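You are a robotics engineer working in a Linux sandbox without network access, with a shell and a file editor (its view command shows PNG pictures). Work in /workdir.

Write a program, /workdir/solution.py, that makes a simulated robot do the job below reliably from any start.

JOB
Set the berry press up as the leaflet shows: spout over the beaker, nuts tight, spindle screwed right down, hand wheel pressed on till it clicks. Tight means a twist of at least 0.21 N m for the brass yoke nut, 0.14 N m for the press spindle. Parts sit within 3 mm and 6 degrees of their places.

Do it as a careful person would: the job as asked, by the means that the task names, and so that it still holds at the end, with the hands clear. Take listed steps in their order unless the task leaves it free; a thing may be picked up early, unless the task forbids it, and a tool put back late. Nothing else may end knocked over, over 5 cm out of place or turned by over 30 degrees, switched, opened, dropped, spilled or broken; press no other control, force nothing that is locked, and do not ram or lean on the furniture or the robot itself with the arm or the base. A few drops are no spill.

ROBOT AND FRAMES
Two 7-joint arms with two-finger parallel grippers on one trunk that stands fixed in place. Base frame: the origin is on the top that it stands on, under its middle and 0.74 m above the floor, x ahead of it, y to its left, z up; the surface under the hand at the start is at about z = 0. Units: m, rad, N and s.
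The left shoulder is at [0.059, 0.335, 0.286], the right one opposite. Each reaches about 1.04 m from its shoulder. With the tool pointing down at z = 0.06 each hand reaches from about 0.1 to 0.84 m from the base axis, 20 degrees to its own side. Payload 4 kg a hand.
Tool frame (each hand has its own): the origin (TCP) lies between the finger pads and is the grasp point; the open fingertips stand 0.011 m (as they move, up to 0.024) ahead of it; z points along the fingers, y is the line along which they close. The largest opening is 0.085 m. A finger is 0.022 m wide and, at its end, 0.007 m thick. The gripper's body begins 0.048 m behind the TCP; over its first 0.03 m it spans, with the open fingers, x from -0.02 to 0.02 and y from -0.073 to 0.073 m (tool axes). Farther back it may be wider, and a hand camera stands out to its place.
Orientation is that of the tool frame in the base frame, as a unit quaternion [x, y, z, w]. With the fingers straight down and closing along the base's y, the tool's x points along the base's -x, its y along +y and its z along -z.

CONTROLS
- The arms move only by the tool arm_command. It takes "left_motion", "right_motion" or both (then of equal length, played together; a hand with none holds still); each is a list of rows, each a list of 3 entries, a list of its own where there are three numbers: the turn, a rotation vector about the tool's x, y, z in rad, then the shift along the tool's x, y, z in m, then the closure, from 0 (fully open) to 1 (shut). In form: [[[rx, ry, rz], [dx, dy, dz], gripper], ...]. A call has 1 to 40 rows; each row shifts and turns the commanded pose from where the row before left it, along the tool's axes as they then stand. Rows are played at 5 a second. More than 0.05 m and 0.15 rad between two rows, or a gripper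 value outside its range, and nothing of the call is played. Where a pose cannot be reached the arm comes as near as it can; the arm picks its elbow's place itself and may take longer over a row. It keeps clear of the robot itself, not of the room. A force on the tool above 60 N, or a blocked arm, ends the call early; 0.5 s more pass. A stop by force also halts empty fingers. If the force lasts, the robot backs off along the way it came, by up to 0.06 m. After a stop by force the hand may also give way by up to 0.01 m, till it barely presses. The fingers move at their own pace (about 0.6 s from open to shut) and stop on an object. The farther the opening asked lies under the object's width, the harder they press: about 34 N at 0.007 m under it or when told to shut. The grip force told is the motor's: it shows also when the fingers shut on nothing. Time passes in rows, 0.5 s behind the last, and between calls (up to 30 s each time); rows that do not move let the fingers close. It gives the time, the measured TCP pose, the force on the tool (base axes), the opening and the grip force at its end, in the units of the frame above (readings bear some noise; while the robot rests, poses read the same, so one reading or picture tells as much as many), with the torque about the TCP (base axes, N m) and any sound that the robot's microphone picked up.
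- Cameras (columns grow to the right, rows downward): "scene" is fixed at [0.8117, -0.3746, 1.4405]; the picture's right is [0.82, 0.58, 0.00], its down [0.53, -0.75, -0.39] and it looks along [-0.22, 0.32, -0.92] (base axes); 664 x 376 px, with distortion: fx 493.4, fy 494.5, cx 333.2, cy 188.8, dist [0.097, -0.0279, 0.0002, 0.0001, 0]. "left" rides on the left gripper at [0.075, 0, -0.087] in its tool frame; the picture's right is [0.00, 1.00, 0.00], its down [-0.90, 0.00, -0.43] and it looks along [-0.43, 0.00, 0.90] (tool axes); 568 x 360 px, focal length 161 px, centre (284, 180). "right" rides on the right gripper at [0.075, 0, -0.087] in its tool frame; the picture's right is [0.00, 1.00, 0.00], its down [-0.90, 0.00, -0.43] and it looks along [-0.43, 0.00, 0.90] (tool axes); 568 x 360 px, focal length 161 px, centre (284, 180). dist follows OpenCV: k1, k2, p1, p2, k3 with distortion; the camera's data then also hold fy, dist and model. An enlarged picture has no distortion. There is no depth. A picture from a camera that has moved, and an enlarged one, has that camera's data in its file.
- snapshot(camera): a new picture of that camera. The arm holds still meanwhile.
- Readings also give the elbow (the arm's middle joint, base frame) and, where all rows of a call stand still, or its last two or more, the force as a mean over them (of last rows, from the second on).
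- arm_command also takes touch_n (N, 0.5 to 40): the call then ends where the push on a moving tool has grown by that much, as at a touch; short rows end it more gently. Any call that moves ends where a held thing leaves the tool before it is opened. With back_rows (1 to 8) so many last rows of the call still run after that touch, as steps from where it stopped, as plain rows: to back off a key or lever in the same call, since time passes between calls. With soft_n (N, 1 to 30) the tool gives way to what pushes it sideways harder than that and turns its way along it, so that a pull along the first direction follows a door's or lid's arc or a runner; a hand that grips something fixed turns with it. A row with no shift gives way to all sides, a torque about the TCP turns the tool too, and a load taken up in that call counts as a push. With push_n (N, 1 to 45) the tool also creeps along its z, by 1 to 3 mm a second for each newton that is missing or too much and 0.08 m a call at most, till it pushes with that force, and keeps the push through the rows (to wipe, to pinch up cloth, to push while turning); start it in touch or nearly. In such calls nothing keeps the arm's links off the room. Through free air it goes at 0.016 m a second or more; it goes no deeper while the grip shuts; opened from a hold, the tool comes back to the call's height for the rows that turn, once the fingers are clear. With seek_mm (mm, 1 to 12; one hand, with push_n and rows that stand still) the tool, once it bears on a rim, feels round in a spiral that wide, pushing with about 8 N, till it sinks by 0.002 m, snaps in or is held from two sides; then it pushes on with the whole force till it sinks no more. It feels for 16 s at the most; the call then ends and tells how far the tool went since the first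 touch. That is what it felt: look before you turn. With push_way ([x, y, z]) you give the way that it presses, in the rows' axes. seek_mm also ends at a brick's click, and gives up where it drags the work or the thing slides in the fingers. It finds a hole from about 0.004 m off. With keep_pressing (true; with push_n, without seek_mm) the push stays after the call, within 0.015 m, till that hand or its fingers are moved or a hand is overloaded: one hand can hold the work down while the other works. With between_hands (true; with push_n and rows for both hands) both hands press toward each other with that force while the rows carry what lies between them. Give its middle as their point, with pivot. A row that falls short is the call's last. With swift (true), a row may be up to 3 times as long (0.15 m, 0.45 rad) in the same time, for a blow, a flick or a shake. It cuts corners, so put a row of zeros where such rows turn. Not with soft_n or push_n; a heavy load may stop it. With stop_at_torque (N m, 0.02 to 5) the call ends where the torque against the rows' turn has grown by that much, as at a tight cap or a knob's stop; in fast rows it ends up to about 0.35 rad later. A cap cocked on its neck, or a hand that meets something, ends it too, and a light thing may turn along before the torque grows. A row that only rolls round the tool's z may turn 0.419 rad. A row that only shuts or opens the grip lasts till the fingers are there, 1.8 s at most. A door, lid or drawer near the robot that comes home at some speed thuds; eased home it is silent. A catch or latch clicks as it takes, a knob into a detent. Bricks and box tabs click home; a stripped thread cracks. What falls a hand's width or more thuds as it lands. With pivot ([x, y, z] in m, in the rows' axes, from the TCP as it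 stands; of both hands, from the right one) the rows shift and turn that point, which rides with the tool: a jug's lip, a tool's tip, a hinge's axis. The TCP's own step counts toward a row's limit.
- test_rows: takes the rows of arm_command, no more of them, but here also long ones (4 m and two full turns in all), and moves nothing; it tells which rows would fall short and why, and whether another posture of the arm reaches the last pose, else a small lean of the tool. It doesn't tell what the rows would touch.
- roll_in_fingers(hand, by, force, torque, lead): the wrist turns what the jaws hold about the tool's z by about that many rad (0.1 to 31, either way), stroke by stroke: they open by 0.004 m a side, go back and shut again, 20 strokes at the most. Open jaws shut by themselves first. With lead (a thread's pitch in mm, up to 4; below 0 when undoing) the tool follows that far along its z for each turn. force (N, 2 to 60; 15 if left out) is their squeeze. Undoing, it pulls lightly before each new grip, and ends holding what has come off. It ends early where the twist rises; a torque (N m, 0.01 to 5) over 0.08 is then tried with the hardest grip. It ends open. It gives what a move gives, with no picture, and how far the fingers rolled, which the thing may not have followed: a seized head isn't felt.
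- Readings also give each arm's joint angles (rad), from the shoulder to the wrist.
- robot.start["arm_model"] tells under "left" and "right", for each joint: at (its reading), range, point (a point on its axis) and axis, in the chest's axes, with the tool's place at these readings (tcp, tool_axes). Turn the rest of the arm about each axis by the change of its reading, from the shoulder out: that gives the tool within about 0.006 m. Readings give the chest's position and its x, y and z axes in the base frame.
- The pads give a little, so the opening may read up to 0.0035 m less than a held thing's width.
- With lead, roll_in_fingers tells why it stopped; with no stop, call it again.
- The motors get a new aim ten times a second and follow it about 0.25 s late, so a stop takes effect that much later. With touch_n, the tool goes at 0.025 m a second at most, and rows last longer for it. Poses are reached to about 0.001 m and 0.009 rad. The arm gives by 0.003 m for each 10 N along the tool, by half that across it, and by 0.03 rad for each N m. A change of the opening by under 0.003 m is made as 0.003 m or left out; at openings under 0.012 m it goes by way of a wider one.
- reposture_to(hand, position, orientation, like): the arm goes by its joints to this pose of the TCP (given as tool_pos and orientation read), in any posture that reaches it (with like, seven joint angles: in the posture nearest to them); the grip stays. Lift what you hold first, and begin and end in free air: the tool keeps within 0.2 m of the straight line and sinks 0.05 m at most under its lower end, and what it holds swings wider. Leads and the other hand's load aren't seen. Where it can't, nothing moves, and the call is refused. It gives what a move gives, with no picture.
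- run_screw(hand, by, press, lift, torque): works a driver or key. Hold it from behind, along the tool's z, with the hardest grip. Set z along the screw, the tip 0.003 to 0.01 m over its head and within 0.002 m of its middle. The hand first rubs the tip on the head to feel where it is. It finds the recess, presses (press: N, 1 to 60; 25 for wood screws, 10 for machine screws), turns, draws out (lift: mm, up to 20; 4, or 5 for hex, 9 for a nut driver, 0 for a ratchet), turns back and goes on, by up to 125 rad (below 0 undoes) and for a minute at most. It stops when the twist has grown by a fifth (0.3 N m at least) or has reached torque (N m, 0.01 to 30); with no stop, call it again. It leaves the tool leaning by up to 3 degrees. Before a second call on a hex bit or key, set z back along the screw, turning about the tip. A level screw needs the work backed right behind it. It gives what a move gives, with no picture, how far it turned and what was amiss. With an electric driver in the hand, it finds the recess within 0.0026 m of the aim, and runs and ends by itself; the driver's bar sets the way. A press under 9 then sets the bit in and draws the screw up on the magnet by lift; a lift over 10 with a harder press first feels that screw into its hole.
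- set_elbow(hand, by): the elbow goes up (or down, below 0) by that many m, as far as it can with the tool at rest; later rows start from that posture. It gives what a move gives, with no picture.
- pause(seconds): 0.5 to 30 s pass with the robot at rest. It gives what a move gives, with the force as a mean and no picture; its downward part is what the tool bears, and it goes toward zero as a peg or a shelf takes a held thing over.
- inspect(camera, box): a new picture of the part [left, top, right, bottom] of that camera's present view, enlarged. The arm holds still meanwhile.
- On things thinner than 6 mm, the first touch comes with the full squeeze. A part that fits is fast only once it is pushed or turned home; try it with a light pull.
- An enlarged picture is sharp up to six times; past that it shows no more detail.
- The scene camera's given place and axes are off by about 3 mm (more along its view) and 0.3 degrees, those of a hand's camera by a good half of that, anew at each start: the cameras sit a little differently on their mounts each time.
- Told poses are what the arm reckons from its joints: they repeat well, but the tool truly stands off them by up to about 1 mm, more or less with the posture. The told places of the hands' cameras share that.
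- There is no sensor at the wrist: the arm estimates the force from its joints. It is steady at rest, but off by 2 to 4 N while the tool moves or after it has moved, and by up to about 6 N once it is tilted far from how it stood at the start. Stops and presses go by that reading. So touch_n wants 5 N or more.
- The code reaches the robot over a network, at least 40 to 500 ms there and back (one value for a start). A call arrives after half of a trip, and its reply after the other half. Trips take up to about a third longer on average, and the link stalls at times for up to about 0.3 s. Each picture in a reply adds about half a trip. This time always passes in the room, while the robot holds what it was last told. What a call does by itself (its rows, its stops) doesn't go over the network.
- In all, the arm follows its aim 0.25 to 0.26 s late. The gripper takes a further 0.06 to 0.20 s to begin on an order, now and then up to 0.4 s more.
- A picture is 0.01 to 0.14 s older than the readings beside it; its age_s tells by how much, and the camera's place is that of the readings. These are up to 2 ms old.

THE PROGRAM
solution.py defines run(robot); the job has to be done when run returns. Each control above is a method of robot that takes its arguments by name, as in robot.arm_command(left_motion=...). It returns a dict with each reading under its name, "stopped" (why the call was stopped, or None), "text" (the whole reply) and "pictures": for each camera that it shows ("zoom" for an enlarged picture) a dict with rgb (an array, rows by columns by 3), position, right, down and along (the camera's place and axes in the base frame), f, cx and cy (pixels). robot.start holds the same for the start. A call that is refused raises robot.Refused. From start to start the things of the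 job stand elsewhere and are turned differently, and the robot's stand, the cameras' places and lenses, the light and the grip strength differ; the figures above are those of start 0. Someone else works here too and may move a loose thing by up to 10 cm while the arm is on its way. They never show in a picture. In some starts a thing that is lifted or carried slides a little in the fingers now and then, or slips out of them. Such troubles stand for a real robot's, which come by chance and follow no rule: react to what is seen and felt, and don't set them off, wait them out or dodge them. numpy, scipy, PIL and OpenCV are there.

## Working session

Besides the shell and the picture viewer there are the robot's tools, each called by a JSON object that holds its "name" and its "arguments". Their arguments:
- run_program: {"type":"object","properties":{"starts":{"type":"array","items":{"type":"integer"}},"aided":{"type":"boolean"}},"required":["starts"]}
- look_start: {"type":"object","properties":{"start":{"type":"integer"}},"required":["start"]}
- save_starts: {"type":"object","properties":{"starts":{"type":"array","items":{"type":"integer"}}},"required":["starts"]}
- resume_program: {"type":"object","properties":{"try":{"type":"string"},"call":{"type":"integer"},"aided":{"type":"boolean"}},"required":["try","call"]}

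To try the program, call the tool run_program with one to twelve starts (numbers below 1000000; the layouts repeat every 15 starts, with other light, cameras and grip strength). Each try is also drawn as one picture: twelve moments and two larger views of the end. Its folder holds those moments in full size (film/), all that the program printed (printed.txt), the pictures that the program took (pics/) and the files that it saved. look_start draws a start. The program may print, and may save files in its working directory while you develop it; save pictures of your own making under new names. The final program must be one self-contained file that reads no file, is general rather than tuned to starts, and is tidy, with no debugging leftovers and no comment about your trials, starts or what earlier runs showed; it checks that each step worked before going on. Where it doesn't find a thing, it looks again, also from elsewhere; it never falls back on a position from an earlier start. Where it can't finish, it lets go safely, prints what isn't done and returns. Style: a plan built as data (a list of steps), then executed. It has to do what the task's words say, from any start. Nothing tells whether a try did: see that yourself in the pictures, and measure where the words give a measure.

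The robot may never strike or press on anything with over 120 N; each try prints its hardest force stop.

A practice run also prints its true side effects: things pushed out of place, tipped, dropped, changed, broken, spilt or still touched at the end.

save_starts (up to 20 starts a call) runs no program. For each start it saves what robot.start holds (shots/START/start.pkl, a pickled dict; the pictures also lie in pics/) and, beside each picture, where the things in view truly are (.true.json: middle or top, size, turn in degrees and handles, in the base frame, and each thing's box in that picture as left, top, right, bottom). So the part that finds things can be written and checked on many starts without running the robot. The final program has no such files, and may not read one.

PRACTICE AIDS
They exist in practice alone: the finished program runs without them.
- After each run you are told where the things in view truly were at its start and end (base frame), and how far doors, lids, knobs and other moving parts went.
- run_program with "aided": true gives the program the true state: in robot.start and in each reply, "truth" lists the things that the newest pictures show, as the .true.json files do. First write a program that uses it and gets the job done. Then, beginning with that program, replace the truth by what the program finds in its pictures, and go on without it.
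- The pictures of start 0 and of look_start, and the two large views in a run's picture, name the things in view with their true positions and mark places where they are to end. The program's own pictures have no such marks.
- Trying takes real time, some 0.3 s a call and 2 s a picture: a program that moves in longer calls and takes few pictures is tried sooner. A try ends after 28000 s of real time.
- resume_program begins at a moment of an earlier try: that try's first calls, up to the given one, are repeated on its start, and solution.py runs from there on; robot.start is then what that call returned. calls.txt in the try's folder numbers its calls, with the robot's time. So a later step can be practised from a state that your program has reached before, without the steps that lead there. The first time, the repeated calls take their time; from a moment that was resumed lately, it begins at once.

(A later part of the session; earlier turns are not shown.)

{"name": "run_program", "arguments": {"starts": [51,52,53,54,55,56], "aided": true}}

```text
start 51: the program ran to its end; ended at 885 s after 449 calls; force stops 0; side effects: none; picture: runs/046_start51/film.png
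truly, at the start (base frame, m): berry press frame middle [0.499, 0.01, 0.116], turned -171.0 degrees; juice beaker middle [0.459, -0.217, 0.028], turned -113.0 degrees; juice pan middle [0.21, -0.119, 0.016], turned -96.0 degrees; currant basket middle [0.717, -0.016, 0.038], turned -66.0 degrees; press plate middle [0.615, -0.161, 0.014], turned -25.0 degrees; pressure block middle [0.836, -0.107, 0.015], turned -35.0 degrees; press yoke middle [0.229, 0.196, 0.011], turned -70.0 degrees; brass yoke nut middle [0.344, 0.016, 0.009], turned -152.0 degrees; brass yoke nut middle [0.344, -0.056, 0.009], turned -149.0 degrees; press spindle middle [0.744, 0.174, 0.011], turned -75.0 degrees; black hand wheel middle [0.879, 0.068, 0.014], turned -59.0 degrees; press leaflet middle [0.524, 0.316, 0.133], turned 0.0 degrees; spindle holder middle [0.68, 0.1, 0.02], turned 0.0 degrees
truly, at the end (base frame, m): berry press frame middle [0.499, 0.01, 0.116], turned -171.0 degrees; juice beaker middle [0.492, 0.063, 0.042], turned 86.0 degrees; juice pan middle [0.21, -0.119, 0.016], turned -96.0 degrees; currant basket middle [0.717, -0.016, 0.038], turned -66.0 degrees; press plate middle [0.615, -0.161, 0.014], turned -25.0 degrees; pressure block middle [0.561, -0.301, 0.015], turned -51.0 degrees; press yoke middle [0.229, 0.196, 0.011], turned -70.0 degrees; brass yoke nut middle [0.344, 0.016, 0.009], turned -152.0 degrees; brass yoke nut middle [0.47, -0.36, 0.009], turned 135.0 degrees; press spindle middle [0.744, 0.174, 0.011], turned -75.0 degrees; black hand wheel middle [0.879, 0.068, 0.014], turned -59.0 degrees; press leaflet middle [0.524, 0.316, 0.133], turned 0.0 degrees
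0   practice: upturned
1   practice: upturned
2   practice: upturned

start 52: the program ran to its end; ended at 909 s after 428 calls; force stops 0; side effects: none; picture: runs/046_start52/film.png
truly, at the start (base frame, m): berry press frame middle [0.515, -0.11, 0.116], turned 95.0 degrees; juice beaker middle [0.287, -0.109, 0.028], turned 149.0 degrees; juice pan middle [0.137, -0.042, 0.016], turned 166.0 degrees; currant basket middle [0.477, 0.099, 0.038], turned 46.0 degrees; press plate middle [0.75, -0.201, 0.014], turned -157.0 degrees; pressure block middle [0.82, -0.098, 0.015], turned -67.0 degrees; press yoke middle [0.308, 0.152, 0.011], turned 0.0 degrees; brass yoke nut middle [0.362, 0.097, 0.009], turned -81.0 degrees; brass yoke nut middle [0.255, 0.018, 0.009], turned 165.0 degrees; press spindle middle [0.725, 0.06, 0.017], turned 169.0 degrees; black hand wheel middle [0.909, 0.059, 0.014], turned 93.0 degrees; press leaflet middle [0.543, 0.3, 0.133], turned 3.0 degrees; spindle holder middle [0.707, 0.026, 0.02], turned 15.0 degrees
truly, at the end (base frame, m): berry press frame middle [0.515, -0.11, 0.116], turned 95.0 degrees; juice beaker middle [0.294, -0.119, 0.025], turned 180.0 degrees; juice pan middle [0.137, -0.042, 0.016], turned 166.0 degrees; currant basket middle [0.477, 0.099, 0.038], turned 46.0 degrees; press plate middle [0.75, -0.201, 0.014], turned -157.0 degrees; pressure block middle [0.743, -0.082, 0.015], turned -76.0 degrees; press yoke middle [0.308, 0.152, 0.011], turned 0.0 degrees; brass yoke nut middle [0.362, 0.097, 0.009], turned -81.0 degrees; brass yoke nut middle [0.259, 0.031, 0.009], turned -135.0 degrees; press spindle middle [0.725, 0.06, 0.017], turned 169.0 degrees; black hand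 wheel middle [0.909, 0.059, 0.014], turned 93.0 degrees; press leaflet middle [0.543, 0.3, 0.133], turned 3.0 degrees
0   the pressure block slipped out of the fingers
1   practice: upturned
1   the nut is not where it was seen
2   the left arm met something on its way: stopped in row 20 (left hand): the arm was blocked (upper arm on something outside); the commanded pose is now the measured one
2   no hand can bring the beaker to its place
2   the beaker is not where it was seen
2   no hand can look at the beaker
2   the beaker is not where it was seen

start 53: the program ran to its end; ended at 1152 s after 575 calls; force stops 0; side effects: none; picture: runs/046_start53/film.png
truly, at the start (base frame, m): berry press frame middle [0.512, -0.052, 0.116], turned -3.0 degrees; juice beaker middle [0.665, 0.175, 0.028], turned 68.0 degrees; juice pan middle [0.884, 0.048, 0.016], turned -10.0 degrees; currant basket middle [0.332, 0.156, 0.038], turned 54.0 degrees; press plate middle [0.308, 0.027, 0.014], turned -92.0 degrees; pressure block middle [0.15, -0.019, 0.015], turned -10.0 degrees; press yoke middle [0.752, -0.128, 0.011], turned 180.0 degrees; brass yoke nut middle [0.647, 0.091, 0.009], turned -84.0 degrees; brass yoke nut middle [0.727, -0.065, 0.009], turned 64.0 degrees; press spindle middle [0.323, -0.044, 0.01], turned -57.0 degrees; black hand wheel middle [0.174, -0.135, 0.014], turned 14.0 degrees; press leaflet middle [0.478, -0.296, 0.133], turned 174.0 degrees; spindle holder middle [0.32, -0.1, 0.02], turned -180.0 degrees
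truly, at the end (base frame, m): berry press frame middle [0.512, -0.052, 0.116], turned -3.0 degrees; juice beaker middle [0.51, -0.105, 0.042], turned -175.0 degrees; juice pan middle [0.884, 0.048, 0.016], turned -10.0 degrees; currant basket middle [0.332, 0.156, 0.038], turned 54.0 degrees; press plate middle [0.308, 0.027, 0.014], turned -92.0 degrees; pressure block middle [0.531, 0.209, 0.015], turned 169.0 degrees; press yoke middle [0.752, -0.128, 0.011], turned 180.0 degrees; brass yoke nut middle [0.647, 0.091, 0.009], turned -84.0 degrees; brass yoke nut middle [0.591, 0.331, 0.009], turned -14.0 degrees; press spindle middle [0.323, -0.044, 0.01], turned -57.0 degrees; black hand wheel middle [0.174, -0.135, 0.014], turned 14.0 degrees; press leaflet middle [0.478, -0.296, 0.133], turned 174.0 degrees; spindle holder middle [0.32, -0.1, 0.02], turned -180.0 degrees
0   practice: upturned
0   the right arm met something on its way: stopped in row 17 (right hand): the arm was blocked (upper arm on something outside); the commanded pose is now the measured one
1   practice: upturned
2   practice: upturned
2   the left arm has no free route
2   the left arm has no free route
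2   the beaker is not where it was seen

start 54: the program ran to its end; ended at 133 s after 46 calls; force stops 0; side effects: none; picture: runs/046_start54/film.png
truly, at the start (base frame, m): berry press frame middle [0.342, -0.076, 0.116], turned -92.0 degrees; juice beaker middle [0.185, 0.008, 0.028], turned 154.0 degrees; juice pan middle [0.271, 0.279, 0.016], turned -21.0 degrees; currant basket middle [0.15, -0.107, 0.038], turned -94.0 degrees; press plate middle [0.316, -0.253, 0.014], turned 83.0 degrees; pressure block middle [0.47, -0.344, 0.015], turned 136.0 degrees; press yoke middle [0.463, 0.255, 0.011], turned -100.0 degrees; brass yoke nut middle [0.321, 0.141, 0.009], turned 103.0 degrees; brass yoke nut middle [0.382, 0.098, 0.009], turned -164.0 degrees; press spindle middle [0.503, -0.183, 0.015], turned 75.0 degrees; black hand wheel middle [0.616, -0.369, 0.014], turned -44.0 degrees; spindle holder middle [0.45, -0.23, 0.02], turned -90.0 degrees; press leaflet middle [0.664, -0.07, 0.133], turned -89.0 degrees
truly, at the end (base frame, m): berry press frame middle [0.342, -0.076, 0.116], turned -92.0 degrees; juice beaker middle [0.185, 0.008, 0.028], turned 154.0 degrees; juice pan middle [0.271, 0.279, 0.016], turned -21.0 degrees; currant basket middle [0.15, -0.107, 0.038], turned -94.0 degrees; press plate middle [0.316, -0.253, 0.014], turned 83.0 degrees; pressure block middle [0.501, -0.479, 0.019], turned -120.0 degrees; press yoke middle [0.463, 0.255, 0.011], turned -100.0 degrees; brass yoke nut middle [0.321, 0.141, 0.009], turned 103.0 degrees; brass yoke nut middle [0.382, 0.098, 0.009], turned -164.0 degrees; press spindle middle [0.503, -0.183, 0.015], turned 75.0 degrees; black hand wheel middle [0.616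, -0.369, 0.014], turned -44.0 degrees; spindle holder middle [0.45, -0.23, 0.02], turned -90.0 degrees; press leaflet middle [0.664, -0.07, 0.133], turned -89.0 degrees
0   the left arm has no free route
0   the left arm has no free route
0   the left arm has no free route
0   the left arm has no free route
0   the left arm has no free route
0 stopped: the left arm has no free route
0 could not bring the hands clear: the left arm has no free route

start 55: the program ran to its end; ended at 751 s after 400 calls; force stops 0; side effects: none; picture: runs/046_start55/film.png
truly, at the start (base frame, m): berry press frame middle [0.514, -0.025, 0.116], turned 4.0 degrees; juice beaker middle [0.349, -0.14, 0.028], turned -137.0 degrees; juice pan middle [0.221, -0.022, 0.016], turned 86.0 degrees; currant basket middle [0.618, -0.205, 0.038], turned -20.0 degrees; press plate middle [0.774, -0.167, 0.014], turned 32.0 degrees; pressure block middle [0.53, 0.133, 0.015], turned 95.0 degrees; press yoke middle [0.219, 0.109, 0.011], turned 2.0 degrees; brass yoke nut middle [0.485, -0.163, 0.009], turned -136.0 degrees; brass yoke nut middle [0.371, -0.055, 0.009], turned 167.0 degrees; press spindle middle [0.673, 0.061, 0.015], turned -47.0 degrees; black hand wheel middle [0.925, 0.043, 0.014], turned -74.0 degrees; press leaflet middle [0.462, 0.296, 0.133], turned 1.0 degrees; spindle holder middle [0.713, 0.112, 0.02], turned -32.0 degrees
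truly, at the end (base frame, m): berry press frame middle [0.514, -0.025, 0.116], turned 4.0 degrees; juice beaker middle [0.518, -0.079, 0.042], turned 114.0 degrees; juice pan middle [0.221, -0.022, 0.016], turned 86.0 degrees; currant basket middle [0.618, -0.205, 0.038], turned -20.0 degrees; press plate middle [0.774, -0.167, 0.014], turned 32.0 degrees; pressure block middle [0.59, -0.359, 0.015], turned 77.0 degrees; press yoke middle [0.219, 0.109, 0.011], turned 2.0 degrees; brass yoke nut middle [0.485, -0.163, 0.009], turned -136.0 degrees; brass yoke nut middle [0.2, -0.18, 0.009], turned 2.0 degrees; press spindle middle [0.673, 0.061, 0.015], turned -47.0 degrees; black hand wheel middle [0.925, 0.043, 0.014], turned -74.0 degrees; press leaflet middle [0.462, 0.296, 0.133], turned 1.0 degrees
0   practice: upturned
1   practice: upturned
2   practice: upturned

start 56: the program ran to its end; ended at 872 s after 398 calls; force stops 0; side effects: none; picture: runs/046_start56/film.png
truly, at the start (base frame, m): berry press frame middle [0.587, 0.118, 0.116], turned -90.0 degrees; juice beaker middle [0.776, 0.212, 0.028], turned 15.0 degrees; juice pan middle [0.854, 0.01, 0.016], turned -73.0 degrees; currant basket middle [0.326, 0.092, 0.038], turned -174.0 degrees; press plate middle [0.163, 0.169, 0.014], turned 144.0 degrees; pressure block middle [0.155, -0.003, 0.015], turned 170.0 degrees; press yoke middle [0.665, -0.13, 0.011], turned -3.0 degrees; brass yoke nut middle [0.728, 0.087, 0.009], turned 65.0 degrees; brass yoke nut middle [0.646, -0.038, 0.009], turned 124.0 degrees; press spindle middle [0.461, 0.005, 0.011], turned -6.0 degrees; black hand wheel middle [0.193, -0.105, 0.014], turned -20.0 degrees; spindle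 holder middle [0.37, -0.1, 0.02], turned 180.0 degrees; press leaflet middle [0.506, -0.321, 0.133], turned 180.0 degrees
truly, at the end (base frame, m): berry press frame middle [0.587, 0.118, 0.116], turned -90.0 degrees; juice beaker middle [0.534, 0.118, 0.042], turned 120.0 degrees; juice pan middle [0.854, 0.01, 0.016], turned -73.0 degrees; currant basket middle [0.326, 0.092, 0.038], turned -174.0 degrees; press plate middle [0.163, 0.169, 0.014], turned 144.0 degrees; pressure block middle [0.529, 0.331, 0.015], turned -13.0 degrees; press yoke middle [0.665, -0.13, 0.011], turned -3.0 degrees; brass yoke nut middle [0.728, 0.087, 0.009], turned 65.0 degrees; brass yoke nut middle [0.44, 0.239, 0.009], turned 15.0 degrees; press spindle middle [0.461, 0.005, 0.011], turned -6.0 degrees; black hand wheel middle [0.193, -0.105, 0.014], turned -20.0 degrees; press leaflet middle [0.506, -0.321, 0.133], turned 180.0 degrees; spindle holder middle [0.37, -0.1, 0.02], turned 180.0 degrees
0   practice: upturned
1   practice: upturned
2   practice: upturned
```

```bash
cd /workdir; cut -c1-230 runs/046_start54/log.txt | sed -n 14,50p; echo ------; grep -n "UPTURNED\|RIGHTED\|MOVED\|GAVE\|PRINT\|TOPPLE\|  at " runs/046_start5[12356]/log.txt | cut -c6-260
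```

```text
[ 23   40.5]      beaker [0.187 0.008] err [ 2.   0.  -0.5] tilt 0.0/0
[ 23   40.5]      first nut [0.381 0.099] err [-1.   1.  -0.5] tilt 0.0/0
[ 23   40.5]      second nut [0.321 0.14 ] err [ 0.  -1.  -0.5] tilt 0.0/0
[ 23   40.5]      spindle [ 0.5451 -0.1613] err [ 1.3 -1.9  0.7] tilt 78.9/78
[ 23   40.5] STEP 0 set the block on the plate (real 69)
[ 23   40.5] take pressure block left cost 1.00 grasp [ 0.4617 -0.342   0.0405 -0.      0.5236 -3.4034] goal [ 0.4781 -0.4673  0.0266  0.     -1.0472 -0.5236]
[ 27   67.7]   fit4 locate pressure block s=0.88 moved [ 1.7 -0.4 -0.5] 0.0deg err [ 0.7 -0.4 -0.3] tilt 0.0/0
[ 29   69.8]   fit5 locate pressure block s=0.89 moved [0.2 0.1 0.1] 0.0deg err [ 0.9 -0.3 -0.2] tilt 0.0/0
[ 35   80.6]   held 0.0377 F [-0.2  2.2  0. ]
[ 36   83.6]   tuck left [ 0.2321 -0.0078  0.468 ] -> [ 0.186 -0.025  0.473] off 0.02 tool 6.8 in 3.0s
[ 41   94.1]   fit6 load pressure block ok=True 0.96 open 0.0377 off [-0.   0.1 -0.1] [-0.  -0.2  0.1] err [ 0.2 -0.2 -0.7] tilt 89.8/90
[ 43   99.5]   sank hit=False z 0.0179
[ 43   99.5]   let go at z 0.0179 F [-2.4  2.8  0.3]
[ 45  103.2] PRINT   the left arm has no free route
[ 45  103.2]   at travel < retire < rest < carry_out l [ 0.44  -0.446  0.047  0.004 -1.053 -0.522] q [ 1.33  1.32 -0.04  0.89 -1.6  -0.72  1.16]
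[ 45  103.2] PRINT   the left arm has no free route
[ 45  103.2]   at travel < retire < rest < free_hands < carry_out l [ 0.44  -0.446  0.047  0.004 -1.053 -0.522] q [ 1.33  1.32 -0.04  0.89 -1.6  -0.72  1.16]
[ 45  103.2] PRINT   the left arm has no free route
[ 45  103.2]   at travel < retire < rest < free_hands < carry_out l [ 0.44  -0.446  0.047  0.004 -1.053 -0.522] q [ 1.33  1.32 -0.04  0.89 -1.6  -0.72  1.16]
[ 45  103.2] PRINT   the left arm has no free route
[ 45  103.2]   at travel < retire < rest < free_hands < carry_out l [ 0.44  -0.446  0.047  0.004 -1.053 -0.522] q [ 1.33  1.32 -0.04  0.89 -1.6  -0.72  1.16]
[ 45  103.2] PRINT   the left arm has no free route
[ 45  103.2]   at travel < retire < rest < free_hands < carry_out l [ 0.44  -0.446  0.047  0.004 -1.053 -0.522] q [ 1.33  1.32 -0.04  0.89 -1.6  -0.72  1.16]
[ 45  103.2] GAVE UP set the block on the plate
[ 45  103.2] PRINT stopped: the left arm has no free route
[ 45  103.2]   at travel < retire < rest < free_hands < carry_out < run l [ 0.44  -0.446  0.047  0.004 -1.053 -0.522] q [ 1.33  1.32 -0.04  0.89 -1.6  -0.72  1.16]
[ 45  103.2] PRINT could not bring the hands clear: the left arm has no free route
[ 45  103.2]   at travel < retire < rest < free_hands < run l [ 0.44  -0.446  0.047  0.004 -1.053 -0.522] q [ 1.33  1.32 -0.04  0.89 -1.6  -0.72  1.16]
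[ 45  103.2] PRINT NOT done: set the block on the plate
[ 45  103.2] PRINT NOT done: start the first nut
[ 45  103.2] PRINT NOT done: stand the beaker in its ring
[ 45  103.2] END (real 434)
[ 45  103.2] FINAL bea 132.6/-14 pan 367.6/-78/71d bas 228.9/-88 pla 186.1/-139 blo 420.5/-147 t90 yok 343.2/-200 nut 152.1/-216 nut 97.3/-216 spi 164.5/-216 t78 whe 377.2/-262
------
046_start51/log.txt:38:[ 83  171.9] UPTURNED pressure block [ 0.53 -0.33  0.  ] [([0.53, -0.33, 0.015], 180)]
046_start51/log.txt:39:[ 83  171.9] PRINT   practice: upturned
046_start51/log.txt:40:[ 83  171.9]   at carry_out
046_start51/log.txt:71:[144  284.0] MOVED pressure block [([0.47, -0.36, 0.019], 90)]
046_start51/log.txt:89:[173  348.5] MOVED pressure block [([0.561, -0.301, 0.015], 0)]
046_start51/log.txt:99:[186  372.1] RIGHTED pressure block [([0.561, -0.301, 0.015], 0)]
046_start51/log.txt:100:[186  372.1] PRINT done: set the block on the plate
046_start51/log.txt:113:[217  435.4] UPTURNED nut None [([0.344, 0.016, 0.009], 0), ([0.318, -0.239, 0.015], 90)]
046_start51/log.txt:114:[217  435.4] PRINT   practice: upturned
046_start51/log.txt:115:[217  435.4]   at carry_out
046_start51/log.txt:147:[279  552.8] MOVED nut [([0.344, 0.016, 0.009], 0), ([0.47, -0.36, 0.009], 0)]
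046_start51/log.txt:156:[291  573.6] RIGHTED nut [([0.344, 0.016, 0.009], 0), ([0.47, -0.36, 0.009], 0)]
046_start51/log.txt:157:[291  573.6] PRINT done: start the first nut
046_start51/log.txt:179:[343  678.6] UPTURNED beaker [ 0.47 -0.21  0.  ] [([0.469, -0.21, 0.028], 180)]
046_start51/log.txt:180:[343  678.6] PRINT   practice: upturned
046_start51/log.txt:181:[343  678.6]   at carry_out
046_start51/log.txt:235:[445  878.2] PRINT done: stand the beaker in its ring
046_start52/log.txt:24:[ 45   94.0] PRINT   the pressure block slipped out of the fingers
046_start52/log.txt:25:[ 45   94.0]   at call < play < follow < travel < lay_down < carry_out r [ 0.775 -0.125  0.129 -0.004  0.304  2.328] q [ 0.32  1.22 -0.41  0.43  0.68  1.45  1.82]
046_start52/log.txt:48:[ 93  183.2] RIGHTED pressure block [([0.743, -0.082, 0.015], 0)]
046_start52/log.txt:49:[ 93  183.2] PRINT done: set the block on the plate
046_start52/log.txt:62:[125  256.4] UPTURNED nut None [([0.362, 0.097, 0.009], 0), ([0.26, 0.03, 0.015], 90)]
046_start52/log.txt:63:[125  256.4] PRINT   practice: upturned
046_start52/log.txt:64:[125  256.4]   at carry_out
046_start52/log.txt:96:[189  388.6] MOVED nut [([0.362, 0.097, 0.009], 0), ([0.259, 0.031, 0.009], 0)]
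046_start52/log.txt:104:[199  409.3] PRINT   the nut is not where it was seen
046_start52/log.txt:105:[199  409.3]   at locate < examine < carry_out
046_start52/log.txt:131:[245  495.4] RIGHTED nut [([0.362, 0.097, 0.009], 0), ([0.259, 0.031, 0.009], 0)]
046_start52/log.txt:132:[245  495.4] PRINT done: start the first nut
046_start52/log.txt:146:[274  585.8] PRINT   the left arm met something on its way: stopped in row 20 (left hand): the arm was blocked (upper arm on something outside); the commanded pose is now the measured one
046_start52/log.txt:147:[274  585.8]   at follow < travel < hover < take < carry_out l [ 0.384  0.013  0.125 -0.243 -0.736 -1.249] q [-0.11  0.65 -0.56  2.2  -1.33  0.41  2.2 ]
046_start52/log.txt:170:[314  658.4] PRINT   no hand can bring the beaker to its place
046_start52/log.txt:171:[314  658.4]   at choose_way < do < carry_out
046_start52/log.txt:189:[349  751.4] PRINT   the beaker is not where it was seen
046_start52/log.txt:190:[349  751.4]   at locate < take < do < carry_out r [ 0.152 -0.246  0.115  0.003  0.785  0.786] q [ 0.68  0.61 -0.11  2.2   0.06  1.12 -0.06]
046_start52/log.txt:206:[385  800.7] PRINT   no hand can look at the beaker
046_start52/log.txt:207:[385  800.7]   at examine < choose_way < do < carry_out
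046_start52/log.txt:226:[424  898.8] PRINT   the beaker is not where it was seen
046_start52/log.txt:227:[424  898.8]   at locate < take < do < carry_out l [ 0.17  -0.292  0.136  0.003  0.35   0.004] q [ 1.23  1.   -0.01  0.84 -0.32  1.43 -1.17]
046_start52/log.txt:228:[424  898.8] GAVE UP stand the beaker in its ring
046_start52/log.txt:229:[427  908.5] PRINT done: stand the beaker in its ring
046_start53/log.txt:36:[ 82  177.1] UPTURNED pressure block [0.2  0.12 0.  ] [([0.2, 0.12, 0.015], 180)]
046_start53/log.txt:37:[ 82  177.1] PRINT   practice: upturned
046_start53/log.txt:38:[ 82  177.1]   at carry_out
046_start53/log.txt:73:[147  302.1] MOVED pressure block [([0.495, 0.154, 0.019], 90)]
046_start53/log.txt:76:[150  309.3] PRINT   the right arm met something on its way: stopped in row 17 (right hand): the arm was blocked (upper arm on something outside); the commanded pose is now the measured one
046_start53/log.txt:77:[150  309.3]   at follow < travel < retire < rest < carry_out r [ 0.414 -0.136  0.338 -0.016 -0.366  0.385] q [ 1.94 -0.18  1.22  1.88  0.35  1.   -0.46]
046_start53/log.txt:110:[214  421.9] MOVED pressure block [([0.531, 0.209, 0.015], 0)]
046_start53/log.txt:121:[228  448.3] RIGHTED pressure block [([0.531, 0.209, 0.015], 0)]
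046_start53/log.txt:122:[228  448.3] PRINT done: set the block on the plate
046_start53/log.txt:143:[279  589.3] UPTURNED nut [0.44 0.27 0.  ] [([0.647, 0.091, 0.009], 0), ([0.442, 0.27, 0.009], 180)]
046_start53/log.txt:144:[279  589.3] PRINT   practice: upturned
046_start53/log.txt:145:[279  589.3]   at carry_out
046_start53/log.txt:178:[342  703.1] MOVED nut [([0.647, 0.091, 0.009], 0), ([0.469, 0.329, 0.015], 90)]
046_start53/log.txt:196:[373  768.2] MOVED nut [([0.647, 0.091, 0.009], 0), ([0.591, 0.331, 0.009], 0)]
046_start53/log.txt:205:[386  788.4] RIGHTED nut [([0.647, 0.091, 0.009], 0), ([0.591, 0.331, 0.009], 0)]
046_start53/log.txt:206:[386  788.4] PRINT done: start the first nut
046_start53/log.txt:219:[411  840.8] UPTURNED beaker None [([0.677, 0.206, 0.025], 91)]
046_start53/log.txt:220:[411  840.8] PRINT   practice: upturned
046_start53/log.txt:221:[411  840.8]   at carry_out
046_start53/log.txt:255:[474  971.3] PRINT   the left arm has no free route
046_start53/log.txt:256:[474  971.3]   at travel < lower < <genexpr> < do < carry_out l [ 0.482 -0.073  0.205  0.     0.786 -2.645] q [1.36 0.78 0.39 1.38 0.58 1.1  1.28]
046_start53/log.txt:257:[474  971.3] PRINT   the left arm has no free route
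046_start53/log.txt:258:[474  971.3]   at travel < lay_down < free_hands < carry_out l [ 0.482 -0.073  0.205  0.     0.786 -2.645] q [1.36 0.78 0.39 1.38 0.58 1.1  1.28]
046_start53/log.txt:275:[498 1017.0] PRINT   the beaker is not where it was seen
046_start53/log.txt:276:[498 1017.0]   at locate < take < do < carry_out l [0.471 0.331 0.084 0.    0.004 0.006] q [-0.07  0.56 -0.09  1.93  0.08  0.66 -0.08]
046_start53/log.txt:313:[571 1144.2] PRINT done: stand the beaker in its ring
046_start55/log.txt:30:[ 64  125.0] UPTURNED pressure block None [([0.53, -0.33, 0.019], 90)]
046_start55/log.txt:31:[ 64  125.0] PRINT   practice: upturned
046_start55/log.txt:32:[ 64  125.0]   at carry_out
046_start55/log.txt:64:[125  230.8] MOVED pressure block [([0.59, -0.359, 0.015], 0)]
046_start55/log.txt:74:[138  250.6] RIGHTED pressure block [([0.59, -0.359, 0.015], 0)]
046_start55/log.txt:75:[138  250.6] PRINT done: set the block on the plate
046_start55/log.txt:87:[167  309.4] UPTURNED nut None [([0.485, -0.163, 0.009], 0), ([0.226, -0.18, 0.015], 90)]
046_start55/log.txt:88:[167  309.4] PRINT   practice: upturned
046_start55/log.txt:89:[167  309.4]   at carry_out
046_start55/log.txt:121:[232  427.8] MOVED nut [([0.485, -0.163, 0.009], 0), ([0.2, -0.18, 0.009], 0)]
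046_start55/log.txt:130:[244  448.1] RIGHTED nut [([0.485, -0.163, 0.009], 0), ([0.2, -0.18, 0.009], 0)]
046_start55/log.txt:131:[244  448.1] PRINT done: start the first nut
046_start55/log.txt:154:[297  561.4] UPTURNED beaker [ 0.32 -0.15  0.  ] []
046_start55/log.txt:155:[297  561.4] PRINT   practice: upturned
046_start55/log.txt:156:[297  561.4]   at carry_out
046_start55/log.txt:208:[397  744.8] PRINT done: stand the beaker in its ring
046_start56/log.txt:29:[ 63  148.0] UPTURNED pressure block None [([0.202, 0.03, 0.019], 90)]
046_start56/log.txt:30:[ 63  148.0] PRINT   practice: upturned
046_start56/log.txt:31:[ 63  148.0]   at carry_out
046_start56/log.txt:64:[128  286.6] MOVED pressure block [([0.529, 0.331, 0.015], 0)]
046_start56/log.txt:73:[141  312.4] RIGHTED pressure block [([0.529, 0.331, 0.015], 0)]
046_start56/log.txt:74:[141  312.4] PRINT done: set the block on the plate
046_start56/log.txt:95:[193  432.8] UPTURNED nut [0.44 0.24 0.  ] [([0.728, 0.087, 0.009], 0), ([0.438, 0.241, 0.009], 180)]
046_start56/log.txt:96:[193  432.8] PRINT   practice: upturned
046_start56/log.txt:97:[193  432.8]   at carry_out
046_start56/log.txt:128:[254  563.8] MOVED nut [([0.728, 0.087, 0.009], 0), ([0.409, 0.302, 0.015], 90)]
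046_start56/log.txt:144:[284  630.2] MOVED nut [([0.728, 0.087, 0.009], 0), ([0.44, 0.239, 0.009], 0)]
046_start56/log.txt:154:[297  658.1] RIGHTED nut [([0.728, 0.087, 0.009], 0), ([0.44, 0.239, 0.009], 0)]
046_start56/log.txt:155:[297  658.1] PRINT done: start the first nut
046_start56/log.txt:166:[326  718.4] UPTURNED beaker None [([0.681, 0.33, 0.025], 91)]
046_start56/log.txt:167:[326  718.4] PRINT   practice: upturned
046_start56/log.txt:168:[326  718.4]   at carry_out
046_start56/log.txt:203:[395  863.2] PRINT done: stand the beaker in its ring
```

```bash
cd /workdir; sed -n 1,150p src/f_room.py
```

```text
# ---------------------------------------------------------------------------------------------
# The room: where a hand may go, and by which route
# ---------------------------------------------------------------------------------------------

HOVER = 0.09
ROOMY, NARROW = 0.025, 0.008
WRIST = np.array([[0, 0, -0.15, 0.0]])


class Room:
    """The things that stand about, and the arms' routes among them."""

    def __init__(self, arms):
        self.arms = arms
        self.things = []

    def obstacles(self, arm, *left_out):
        return ([thing for thing in self.things if thing is not arm.load and thing not in left_out]
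                + [other.body() for other in self.arms if other is not arm])

    @staticmethod
    def clearance(balls, obstacles):
        """For each set of balls, the least gap to the obstacles; the table may be come closer to."""
        points, radii = balls[..., :3], balls[..., 3]
        gaps = np.minimum(10 * (points[..., 2] - radii - 0.0012), 0.05)
        for thing in obstacles:
            middle = carry(thing.pose, [[0, 0, thing.kind.height / 2]])[0]
            near = ((points - middle) ** 2).sum(-1) < (np.hypot(thing.kind.radius, thing.kind.height / 2) + 0.1) ** 2
            if near.any():
                gaps[near] = np.minimum(gaps[near], thing.distance(points[near]) - radii[near])
        return gaps.min(-1)

    def costs(self, arm, poses, opening, obstacles, backs=(0.0,), lifts=(), least=0.002):
        """How awkward each pose of the tool is, with its way out backwards and upwards; inf where it won't do."""
        stances = arm.stance(poses)
        ease = arm.ease(stances)
        costs = np.full(ease.shape, np.inf)
        fit = (ease > 0) & (poses[..., 2, 2] < -0.4)
        poses = poses[fit]
        if len(poses):
            shifted = np.array([poses @ at(z=-back) for back in backs] + [raised(poses, lift) for lift in lifts])
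            gap = self.clearance(placed(shifted, hand_balls(opening)), obstacles).min(0)
            gap = np.minimum(gap, self.clearance(link_balls(arm.shoulder, arm.elbow(poses), arm.wrist(poses)),
                                                 obstacles) - 0.01)
            costs[fit] = np.where(gap > least, 0.06 * arm.twist(stances[fit]) ** 2 + 0.8 * np.exp(-gap / 0.008)
                                  + 0.3 * np.exp(-ease[fit] / 0.025), np.inf)
        return costs

    @staticmethod
    def postures(arm, angles, obstacles, stroke=0.0):
        """A few joint angles for one pose of the tool; those that keep the elbow up and well clear come first."""
        chain = arm.chain
        postures = list(chain.swings(angles))
        ends = [[chain.rolled(posture, side * stroke / 2) for posture in postures] for side in (1, -1) if stroke]
        elbows = np.array([[chain.place(posture)[1][3] for posture in stage] for stage in [postures, *ends]])
        gaps = np.min([thing.distance(elbows) for thing in obstacles], axis=(0, 1)) - ELBOW
        costs = norm(elbows - arm.elbow(chain.place(angles)[0]), axis=2).max(0) + 0.25 * np.exp(-gaps / 0.04)
        costs += [np.exp(-chain.slack(posture) / 0.05) for posture in postures]
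        costs[0] -= 0.02 if stroke else 0.06
        chosen = []
        for index in costs.argsort():
            if (gaps[index] > 0 or not index) and all(norm(postures[index] - other) > 0.3 for other in chosen):
                chosen.append(postures[index])
        return chosen[:4] or [angles]

    def trace(self, arm, postures, stances, balls, obstacles, want):
        """The joint angles at both ends of a path, if it keeps a gap of want, or about what it has at an end."""
        path = np.vstack([stances[0], between(stances, 0.015, 0.12)])
        poses = tool_pose(path)
        ease = arm.ease(path)
        if ease.min() < min(0.0, ease[0] - 0.003, ease[-1] - 0.003):
            return None

        def keeps(gaps, ends):
            needs = [min(gaps[end], 0.8 * gaps[end], 0.8 * want) - 0.002
                     + 0.15 * norm(path[:, :2] - path[end, :2], axis=1)
                     + 0.006 * norm(path[:, 3:] - path[end, 3:], axis=1) for end in ends]
            return (gaps >= np.minimum(want, np.min(needs, axis=0))).all() and gaps[-1] > -0.002

        if keeps(self.clearance(placed(poses, balls), obstacles), (0, -1)):
            for angles in postures:
                tracked = arm.chain.track(angles, poses)
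                if tracked and keeps(self.clearance(link_balls(arm.shoulder, *tracked[1:]), obstacles), (0,)):
                    return angles, tracked[0][-1]
        return None

    def routes(self, arm, angles, start, end, balls, obstacles):
        """Clear routes between two stances, with the joint angles at both ends; short and roomy ones first."""
        ways = [[start, end]]
        for height in (0.16, 0.22, 0.28, 0.34, 0.4, 0.46):
            up, down = (arm.within_reach(np.r_[s[:2], max(s[2], height), s[3:]]) for s in (start, end))
            ways += [[start, up, down, end], [start, up, end], [start, down, end]]
            for x, y in ((0.26, 0), (0.4, 0), (0.4, 0.18), (0.4, -0.18), (0.55, 0.1), (0.38, 0.36)):
                first, last = (np.r_[x, y * arm.side, height, s[3:]] for s in (start, end))
                ways += [[start, up, (first + last) / 2, down, end], [start, first, last, down, end],
                         [start, up, first, last, end], [start, (first + last) / 2, end]]
        ways.sort(key=lambda way: norm(np.diff(way, axis=0) * [1, 1, 1, 0.1, 0.1, 0.05], axis=1).sum())
        free = self.clearance(placed(tool_pose(start), balls), obstacles) > 0.012
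        postures = self.postures(arm, angles, obstacles) if free else [angles]
        for want in (ROOMY, NARROW):
            traces = ((way[1:], self.trace(arm, postures, way, balls, obstacles, want)) for way in ways)
            yield from ((route, *ends) for route, ends in traces if ends)

    @staticmethod
    def outline(opening, load=None, held=None):
        balls = hand_balls(opening)
        return np.vstack([balls, placed(held, load.kind.balls)]) if load else balls

    def travel(self, arm, stance):
        """Move an arm, with what it holds, to a stance."""
        opening = arm.opening if arm.load else max(arm.opening, (1 - arm.closure) * FULL_OPENING)
        balls, obstacles = self.outline(opening, arm.load, arm.held), self.obstacles(arm)
        if self.clearance(placed(arm.pose, balls), obstacles) < 0:
            arm.withdraw(raised(arm.pose, 0.04), 0.008)
        routes = self.routes(arm, arm.angles, arm.present(), stance, balls, obstacles)
        for route, angles, _ in itertools.islice(routes, 12):
            arm.reposture(angles)
            still_clear = self.trace(arm, [arm.angles], [arm.present(), *route], balls, obstacles, NARROW)
            if still_clear and arm.can_follow(route):
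                return arm.follow(route, 0.03 if arm.load else 0.045)
        raise NoRoute(f"the {arm.name} arm has no free route")

    def retire(self, arm):
        """Bring an arm to its rest; where it has no route from here, by way of an upright stance near by."""
        steps = span(0.08, 0.08)
        detours = arm.present() * [1, 1, 0, 0, 0, 1] + lattice(x=steps, y=steps, z=[0.16, 0.3], rz=span(0.6, 0.6))
        for detour in detours[np.argsort(-arm.ease(detours))][::4]:
            with suppress(NoRoute):
                return self.travel(arm, arm.rest)
            with suppress(NoRoute):
                self.travel(arm, detour)
        self.travel(arm, arm.rest)

    def choose_rest(self, arm, frame):
        """A stance in which the arm is out of the way."""
        bearings = arm.side * np.radians(np.arange(-30, 26, 5))
        stances = np.array([[*(arm.shoulder[:2] + 0.33 * np.array([np.cos(b), np.sin(b)])), 0.38, 0, 0, b]
                            for b in bearings])
        poses = tool_pose(stances)
        gaps = self.clearance(placed(poses, hand_balls(FULL_OPENING)), self.things)
        arm.rest = stances[(10 * gaps + norm(stances[:, :2] - frame[:2, 3], axis=1)).argmax()]

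    def viewpoints(self, arm, spot, distance):
        """Stances from which the camera sees a spot from about that far, the handiest first."""
        turns = lattice(rz=np.radians(np.arange(0, 360, 20)))[:, None] + lattice(ry=np.radians([0, 15, -15, 30, 45]))
        poses = at(*spot) @ rigid(turns * [0, 0, 0, 0, 0, 1]) @ rigid(turns * [0, 0, 0, 0, 1, 0])
        poses = poses.reshape(-1, 4, 4) @ DOWN @ at(x=-0.05, z=0.087 - distance)
        costs = self.costs(arm, poses, FULL_OPENING, self.obstacles(arm), least=ROOMY) + 1 + poses[:, 2, 2]
        return [(costs[i], arm.stance(poses[i])) for i in costs.argsort() if costs[i] < np.inf]
```

```bash
cd /workdir; cat src/d_arm.py
```

```text
# ---------------------------------------------------------------------------------------------
# One arm: its reach, its outline, its moves and its camera
# ---------------------------------------------------------------------------------------------

UPPER_ARM, FOREARM, HAND_LENGTH = 0.4208, 0.3143, 0.3095
ELBOW = 0.076
FOREARM_ROLL = 2.4  # beyond this the wrist would turn over
FULL_OPENING = 0.0851
LENS = rigid([0.075, 0, -0.087, 0, -0.4445, 0]) @ at(yaw=np.pi / 2)
WIDE_BOX = [70, 0, 498, 271]
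TOUCH = 6.0


def hand_boxes(opening):
    """Corners of boxes (tool frame) round what the hand hides from its own camera."""
    tip, half = fingertip(opening), opening / 2
    boxes = [(np.array([-0.04, -0.04, -0.15]), np.array([0.03, 0.04, -0.055]))]
    for wide, y0, y1, z0, z1 in ((0.012, half - 0.001, half + 0.013, tip - 0.04, tip + 0.001),
                                 (0.020, half - 0.006, half + 0.032, tip - 0.06, tip - 0.037),
                                 (0.020, 0.0, 0.07, -0.09, tip - 0.055)):
        boxes.append((np.array([-wide, y0, z0]), np.array([wide, y1, z1])))
        boxes.append((np.array([-wide, -y1, z0]), np.array([wide, -y0, z1])))
    return boxes


def hand_balls(opening):
    """Balls (tool frame: x, y, z, radius) that fill the hand and its camera."""
    tip, half = fingertip(opening), opening / 2
    finger = [(x, half + radius, tip - back, radius) for x in (-0.0075, 0, 0.0075)
              for back, radius in ((0.0035, 0.0035), (0.011, 0.004), (0.02, 0.005), (0.03, 0.006))]
    finger += [(0, half + 0.011, tip - 0.044, 0.016), (0, half + 0.018, tip - 0.056, 0.016),
               (0, 0.034 + 0.55 * half, -0.06, 0.017), (0, 0.052 + 0.1 * half, -0.085, 0.015)]
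    body = [(0, 0, -z, 0.039) for z in np.arange(0.085, 0.33, 0.03)]
    body += [(0.083, 0, -0.095, 0.024), (0.055, 0, -0.11, 0.016), (-0.04, 0, -0.088, 0.02)]
    body += [(0.06, y, -0.14, 0.025) for y in (-0.028, 0, 0.028)]
    finger = np.array(finger)
    return np.vstack([finger, finger * [1, -1, 1, 1], body])


def finger_edges(eye):
    """Edge points (tool frame) of the open fingers' pads."""
    edges = []
    for side in (1, -1):
        corners = (0.0435, 0.006), (0.0489, 0.006), (0.0489, -0.0273), (0.0435, -0.0273)
        face = [[0.0119, side * y, z] for y, z in corners]
        edges += [stroke(a, b, count) for a, b, count in zip(face, face[1:] + face[:1], (5, 12, 5, 12))]
        edges.append(stroke([-0.0101, side * 0.0426, 0.006], [-0.0101, side * 0.0426, -0.0273]))
    return np.vstack(edges)


def placed(poses, balls):
    """Balls given in the frame(s) of poses, in the outer frame."""
    centres = carry(poses, balls[:, :3])
    return np.concatenate([centres, np.broadcast_to(balls[:, 3:], centres.shape[:-1] + (1,))], -1)


def link_balls(shoulder, elbows, wrists):
    """Balls along the upper arm and the forearm, with larger ones at the elbow and the wrist."""
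    elbows, wrists = elbows[..., None, :], wrists[..., None, :]
    centres = np.concatenate([shoulder + np.linspace(0.45, 1, 6)[:, None] * (elbows - shoulder),
                              elbows + np.linspace(0.15, 1, 7)[:, None] * (wrists - elbows)], -2)
    radii = np.array([0.052] * 4 + [0.062, ELBOW, 0.062] + [0.052] * 5 + [0.058])
    return np.concatenate([centres, np.broadcast_to(radii[:, None], centres.shape[:-1] + (1,))], -1)


def tool_pose(stances):
    """Pose(s) from stances: x, y, z, the lean about two level axes that turn with the tool, and its heading."""
    stances = np.asarray(stances, float)
    return rigid(stances * [1, 1, 1, 0, 0, 1]) @ rigid(stances * [0, 0, 0, 1, 1, 0]) @ DOWN


def between(stances, step=0.02, turn=0.1, eased=False):
    """Stances along the straight legs from each stance to the next, the first one left out."""
    legs = []
    for start, end in zip(stances, stances[1:]):
        way = end - start
        count = max(norm(way[:3]) / step, (norm(way[3:5]) + abs(way[5])) / turn, 1)
        pace = np.ones(int(np.ceil(count)))
        if eased:
            pace = np.r_[0.4, pace, 0.4]
        legs.append(start + np.cumsum(pace)[:, None] / pace.sum() * way)
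    return np.vstack(legs)


class Chain:
    """An arm's joints, to foresee where the robot will put its elbow."""

    def __init__(self, model, chest):
        self.zero, self.limits = np.array(model["at"]), np.array(model["range"])
        self.limits[4] = -FOREARM_ROLL, FOREARM_ROLL
        self.points, self.axes = carry(chest, model["point"]), np.array(model["axis"]) @ chest[:3, :3].T
        self.tool = chest @ frame_from(*model["tool_axes"], model["tcp"])
        self.twists = np.zeros((7, 4, 4))
        self.twists[:, :3, :3] = np.cross(np.eye(3), self.axes[:, None])
        self.twists[:, :3, 3] = np.cross(self.points, self.axes)

    def place(self, angles):
        """The tool's pose, a point on each joint's axis, and how the tool moves with each joint."""
        change = (angles - self.zero)[:, None, None]
        turns = np.eye(4) + np.sin(change) * self.twists + (1 - np.cos(change)) * (self.twists @ self.twists)
        links = np.array(list(itertools.accumulate(turns, np.matmul)))
        tool, points = links[-1] @ self.tool, carry(links, self.points[:, None])[:, 0]
        axes = (links[:, :3, :3] @ self.axes[..., None])[..., 0]
        return tool, points, np.vstack([np.cross(axes, tool[:3, 3] - points).T, axes.T])

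    def slack(self, angles):
        return np.minimum(angles - self.limits[:, 0], self.limits[:, 1] - angles).min()

    def track(self, angles, poses):
        """Follow the poses with the least joint motion: angles, elbows and wrists; None beyond the arm's range."""
        found, least = [], min(0.04, self.slack(angles) - 0.03)
        for pose in poses:
            for _ in range(2):
                tool, points, slopes = self.place(angles)
                error = np.r_[pose[:3, 3] - tool[:3, 3], np.cross(tool[:3, :3].T, pose[:3, :3].T).sum(0) / 2]
                angles = angles + slopes.T @ np.linalg.solve(slopes @ slopes.T + 1e-4 * np.eye(6), error)
            if self.slack(angles) < least or norm(error[:3]) > 0.015:
                return None
            found.append((angles, points[3], points[5]))
        return [np.array(column) for column in zip(*found)]

    def swings(self, angles):
        """The angles as the elbow swings to either side with the tool at rest."""
        pose = self.place(angles)[0]
        yield angles
        for side, now in ((1, angles), (-1, angles)):
            for _ in range(16):
                slopes = self.place(now)[2]
                free = np.linalg.svd(slopes)[2][-1]
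                tracked = self.track(now + 0.08 * side * free * np.sign(np.linalg.det([*slopes, free])), [pose])
                if tracked is None:
                    break
                now = tracked[0][0]
                yield now

    def rolled(self, angles, turn):
        """The angles once the tool has rolled by turn, or as far as the wrist lets it."""
        for _ in range(8):
            tracked = self.track(angles, [self.place(angles)[0] @ at(yaw=turn / 8)])
            angles = tracked[0][0] if tracked else angles
        return angles


class Arm:
    """One arm. load: the thing that it carries. grip: how it holds a part. held: the load's pose in the tool frame."""

    def __init__(self, robot, readings, name):
        self.robot, self.readings, self.name = robot, readings, name
        self.side = 1 if name == "left" else -1
        self.shoulder = np.array([0.059, 0.33 * self.side, 0.286])
        self.chain = Chain(readings["arm_model"][name], frame_from(*readings["chest axes"], readings["chest position"]))
        self.lens = LENS
        self.closure = 0.0
        self.rest = None
        self.load = self.grip = self.held = None

    # What it reads

    def reading(self, name):
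        return np.asarray(self.readings[f"{self.name}_{name}"], float)

    @property
    def pose(self):
        return frame_from(*Rotation.from_quat(self.reading("orientation")).as_matrix().T, self.reading("tool_pos"))

    @property
    def opening(self):
        return float(self.reading("opening"))

    @property
    def angles(self):
        return self.reading("joint angles")

    def holds(self):
        return abs(self.opening - self.grip.width) < 0.004 and self.opening > self.grip.width / 2

    def body(self):
        """The arm as a thing that is in the other arm's way."""
        tool, points, _ = self.chain.place(self.angles)
        hand = carry(tool, [[0.02, 0, -0.13], [0, 0, -0.04]])
        rods = [rod(points[1], points[3], 0.06), rod(points[3], points[5], 0.06), rod(points[5], hand[0], 0.055),
                rod(*hand, 0.09)]
        return Thing(Kind("arm", 9.0, 9.0, rods), np.eye(4))

    # What it can reach

    def wrist(self, poses):
        return poses[..., :3, 3] - HAND_LENGTH * poses[..., :3, 2]

    def bearing(self, poses):
        way = self.wrist(poses) - self.shoulder
        return np.arctan2(way[..., 1], way[..., 0])

    def elbow(self, poses):
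        """Where the elbow is when it is at its highest."""
        way = self.wrist(poses) - self.shoulder
        length = norm(way, axis=-1, keepdims=True)
        over = UP - way[..., 2:] * way / length ** 2
        ahead = np.minimum((UPPER_ARM ** 2 - FOREARM ** 2 + length ** 2) / (2 * length), UPPER_ARM)
        return (self.shoulder + ahead * way / length
                + np.sqrt(UPPER_ARM ** 2 - ahead ** 2) * over / norm(over, axis=-1, keepdims=True))

    def stance(self, poses, heading=None):
        """The stance(s) of pose(s), with the heading nearest to the one given, or to an untwisted wrist."""
        upright = poses[..., 2, :3] * [1, -1, -1]
        sine = np.hypot(upright[..., 0], upright[..., 1]) + 1e-12
        stances = np.zeros(poses.shape[:-2] + (6,))
        stances[..., 3:5] = upright[..., [1, 0]] * [1, -1] * (np.arctan2(sine, upright[..., 2]) / sine)[..., None]
        middle = self.bearing(poses) if heading is None else heading
        stances[..., 5] = middle + wrap(yaw_of(poses @ DOWN @ rigid(-stances)) - middle)
        stances[..., :3] = poses[..., :3, 3]
        return stances

    def present(self):
        return self.stance(self.pose, self.bearing(self.pose) - self.side * self.angles[6])

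    def twist(self, stances):
        return stances[..., 5] - self.bearing(tool_pose(stances))

    def reach(self, poses):
        """How far the arm is from the ends of its reach at each pose, in about metres; below 0 is beyond them."""
        way = self.wrist(poses) - self.shoulder
        forearm = self.wrist(poses) - self.elbow(poses)
        bend = np.arccos(np.clip((forearm * poses[..., :3, 2]).sum(-1) / norm(forearm, axis=-1), -1, 1))
        length = norm(way, axis=-1)
        return np.min([0.727 - length, length - 0.265, norm(way[..., :2], axis=-1) - 0.13, 0.2 * (1.98 - bend)], axis=0)

    def ease(self, stances):
        """Like reach, with the wrist's twist counted in."""
        return np.minimum(self.reach(tool_pose(stances)), 0.1 * (2.7 - abs(self.twist(stances))))

    def within_reach(self, stance):
        """The stance, leaned about the TCP by as little as brings it into reach."""
        pose = tool_pose(stance)
        leans = np.array(sorted(span(0.35, 0.025), key=abs))
        swing = at(*stance[:3], self.bearing(pose))
        poses = swing @ rigid(lattice(ry=leans)) @ inverse(swing) @ pose
        return self.stance(poses[np.minimum(self.reach(poses), 0.004).argmax()], stance[5])

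    def rows(self, stances):
        poses = np.concatenate([[self.pose], tool_pose(stances)])
        steps = inverse(poses[:-1]) @ poses[1:]
        return [[turn.tolist(), step[:3, 3].tolist(), self.closure] for turn, step in zip(turn_of(steps), steps)]

    def can_follow(self, stances):
        """Whether the robot's own check lets the arm go through these stances."""
        path = between([self.present(), *stances], step=0.12, turn=0.4)[:40]
        try:
            return "every row is in reach" in self.robot.test_rows(**{f"{self.name}_motion": self.rows(path)})
        except self.robot.Refused:
            return False

    # How it moves

    def call(self, control, **arguments):
        """Use one of the robot's controls, and keep track of the load."""
        try:
            reply = getattr(self.robot, control)(**arguments)
        except self.robot.Refused as refusal:
            raise Trouble(f"{control} was refused: {refusal}") from refusal
        self.readings.update(reply)
        if self.load:
            self.load.pose = self.pose @ self.held
            if not self.holds() or "left the tool" in (reply.get("stopped") or ""):
                thing, self.load = self.load, None
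                thing.pose, thing.dropped = level(thing.pose, 0.0), True
                raise Lost(f"the {thing.kind.name} slipped out of the fingers")
        return reply

    def play(self, rows, **options):
        for first in range(0, len(rows), 40):
            reply = self.call("arm_command", **{f"{self.name}_motion": rows[first:first + 40]}, **options)
            if reply["stopped"]:
                break
        return reply

    def still(self, count=1):
        return [[[0, 0, 0], [0, 0, 0], self.closure]] * count

    def follow(self, stances, step=0.04, slack=0.003, short=0.005, **options):
        """Go through the stances in free air, and mend what is left over at the end if it is more than slack."""
        goal = tool_pose(stances[-1])
        path = between([self.present(), *stances], step, 0.14, eased=True)
        for _ in range(4):
            for piece in np.array_split(path, (len(path) + 38) // 39):
                stopped = self.play(self.rows(piece) + self.still(), **options)["stopped"]
                if stopped:
                    raise Lost(f"the {self.name} arm met something on its way: {stopped}")
            error = inverse(self.pose) @ goal
            left_over = norm(error[:3, 3]) + 0.08 * norm(turn_of(error))
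            if left_over < slack or left_over > 0.03:
                break
            path = between([self.present(), stances[-1]], 0.01, 0.05)
        if left_over > short:
            raise Trouble(f"the {self.name} arm fell short")

    def glide(self, pose, step=0.02, **options):
        """Go straight to a pose near by."""
        self.follow([self.stance(pose, self.present()[5])], step, **options)

    def withdraw(self, pose, step=0.015):
        """Go straight to a pose near by, leaning as far as the reach asks."""
        self.follow([self.within_reach(self.stance(pose, self.present()[5]))], step, short=0.03)

    def sink(self, depth, force=TOUCH, step=0.0015):
        """Go straight down by depth at most (up, below 0); tells whether something was in the way."""
        count = int(np.ceil(abs(depth) / step))
        row = [[0, 0, 0], (self.pose[2, :3] * -depth / count).tolist(), self.closure]
        return bool(self.play([row] * count, touch_n=force)["stopped"])

    def bear_down(self, force, rows=8, **options):
        return self.play(self.still(rows), push_n=force, push_way=(-self.pose[2, :3]).tolist(), **options)

    def set_fingers(self, opening, wait=True):
        self.closure = float(np.clip(1 - opening / FULL_OPENING, 0, 1))
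        if wait:
            self.play(self.still(2))

    def reposture(self, angles):
        """Swing the elbow, so that the tool stands as before with these joint angles."""
        if norm(angles - self.angles) > 0.05:
            self.call("reposture_to", hand=self.name, position=self.reading("tool_pos").tolist(),
                      orientation=self.reading("orientation").tolist(), like=angles.tolist())

    def unwind(self):
        """Turn the shoulder back where it stands turned over, if the upper arm is about upright."""
        mirrored = self.angles * [1, -1, 1, 1, 1, 1, 1] - np.pi * np.sign(self.angles) * [1, 0, 1, 0, 0, 0, 0]
        if norm(mirrored) < norm(self.angles) - 0.4 and abs(self.angles[1]) < 0.2:
            self.reposture(mirrored)

    # What it sees

    def calibrate(self, picture):
        """Find where the camera sits on the hand, from a picture of the open fingers."""
        steps = span(0.006, 0.001)
        shift, support = fit_edges([View(picture, np.eye(4))], finger_edges, lambda x: [inverse(LENS @ rigid(x))],
                                   [0.003] * 3 + [0] * 3, lattice(x=steps, y=steps, z=steps), 0.001)
        if support > 0.7:
            self.lens = LENS @ rigid(shift)
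        return support > 0.7

    def view(self, picture, screens=()):
        return View(picture, self.pose @ self.lens, self.pose, self.opening, screens)

    def would_see(self, poses, points):
        """Which share of the points the camera would see past the hand and its load, at each pose of the tool."""
        blank = {"rgb": np.zeros((360, 568, 3)), "f": 170.0, "cx": 284, "cy": 180}
        view = View(blank, self.lens, np.eye(4), self.opening, [Thing(self.load.kind, self.held)])
        seen = carry(inverse(poses @ self.lens), points)
        return view.shows(seen.reshape(-1, 3)).reshape(seen.shape[:2]).mean(1)

    def look(self, points=None, margin=0.0, screens=()):
        """An enlarged picture that holds the points (base frame) with a margin round them, or a wide one."""
        box = WIDE_BOX
        if points is not None:
            seen = carry(inverse(self.pose @ self.lens), points)
            spots = np.array([284, 180]) + 161.1 * seen[:, :2] / np.maximum(seen[:, 2:], 0.01)
            border = 161.1 * 1.3 * margin / max(seen[:, 2].mean(), 0.01)
            low, high = spots.min(0) - border, spots.max(0) + border
            half = np.clip(max((high - low) / [568, 360]), 1 / 6, 0.9) * np.array([284, 180])
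            middle = np.clip((low + high) / 2, half, [568, 360] - half)
            box = [int(round(v)) for v in (*(middle - half), *(middle + half))]
        return self.view(self.call("inspect", camera=self.name, box=box)["pictures"]["zoom"], screens)
```

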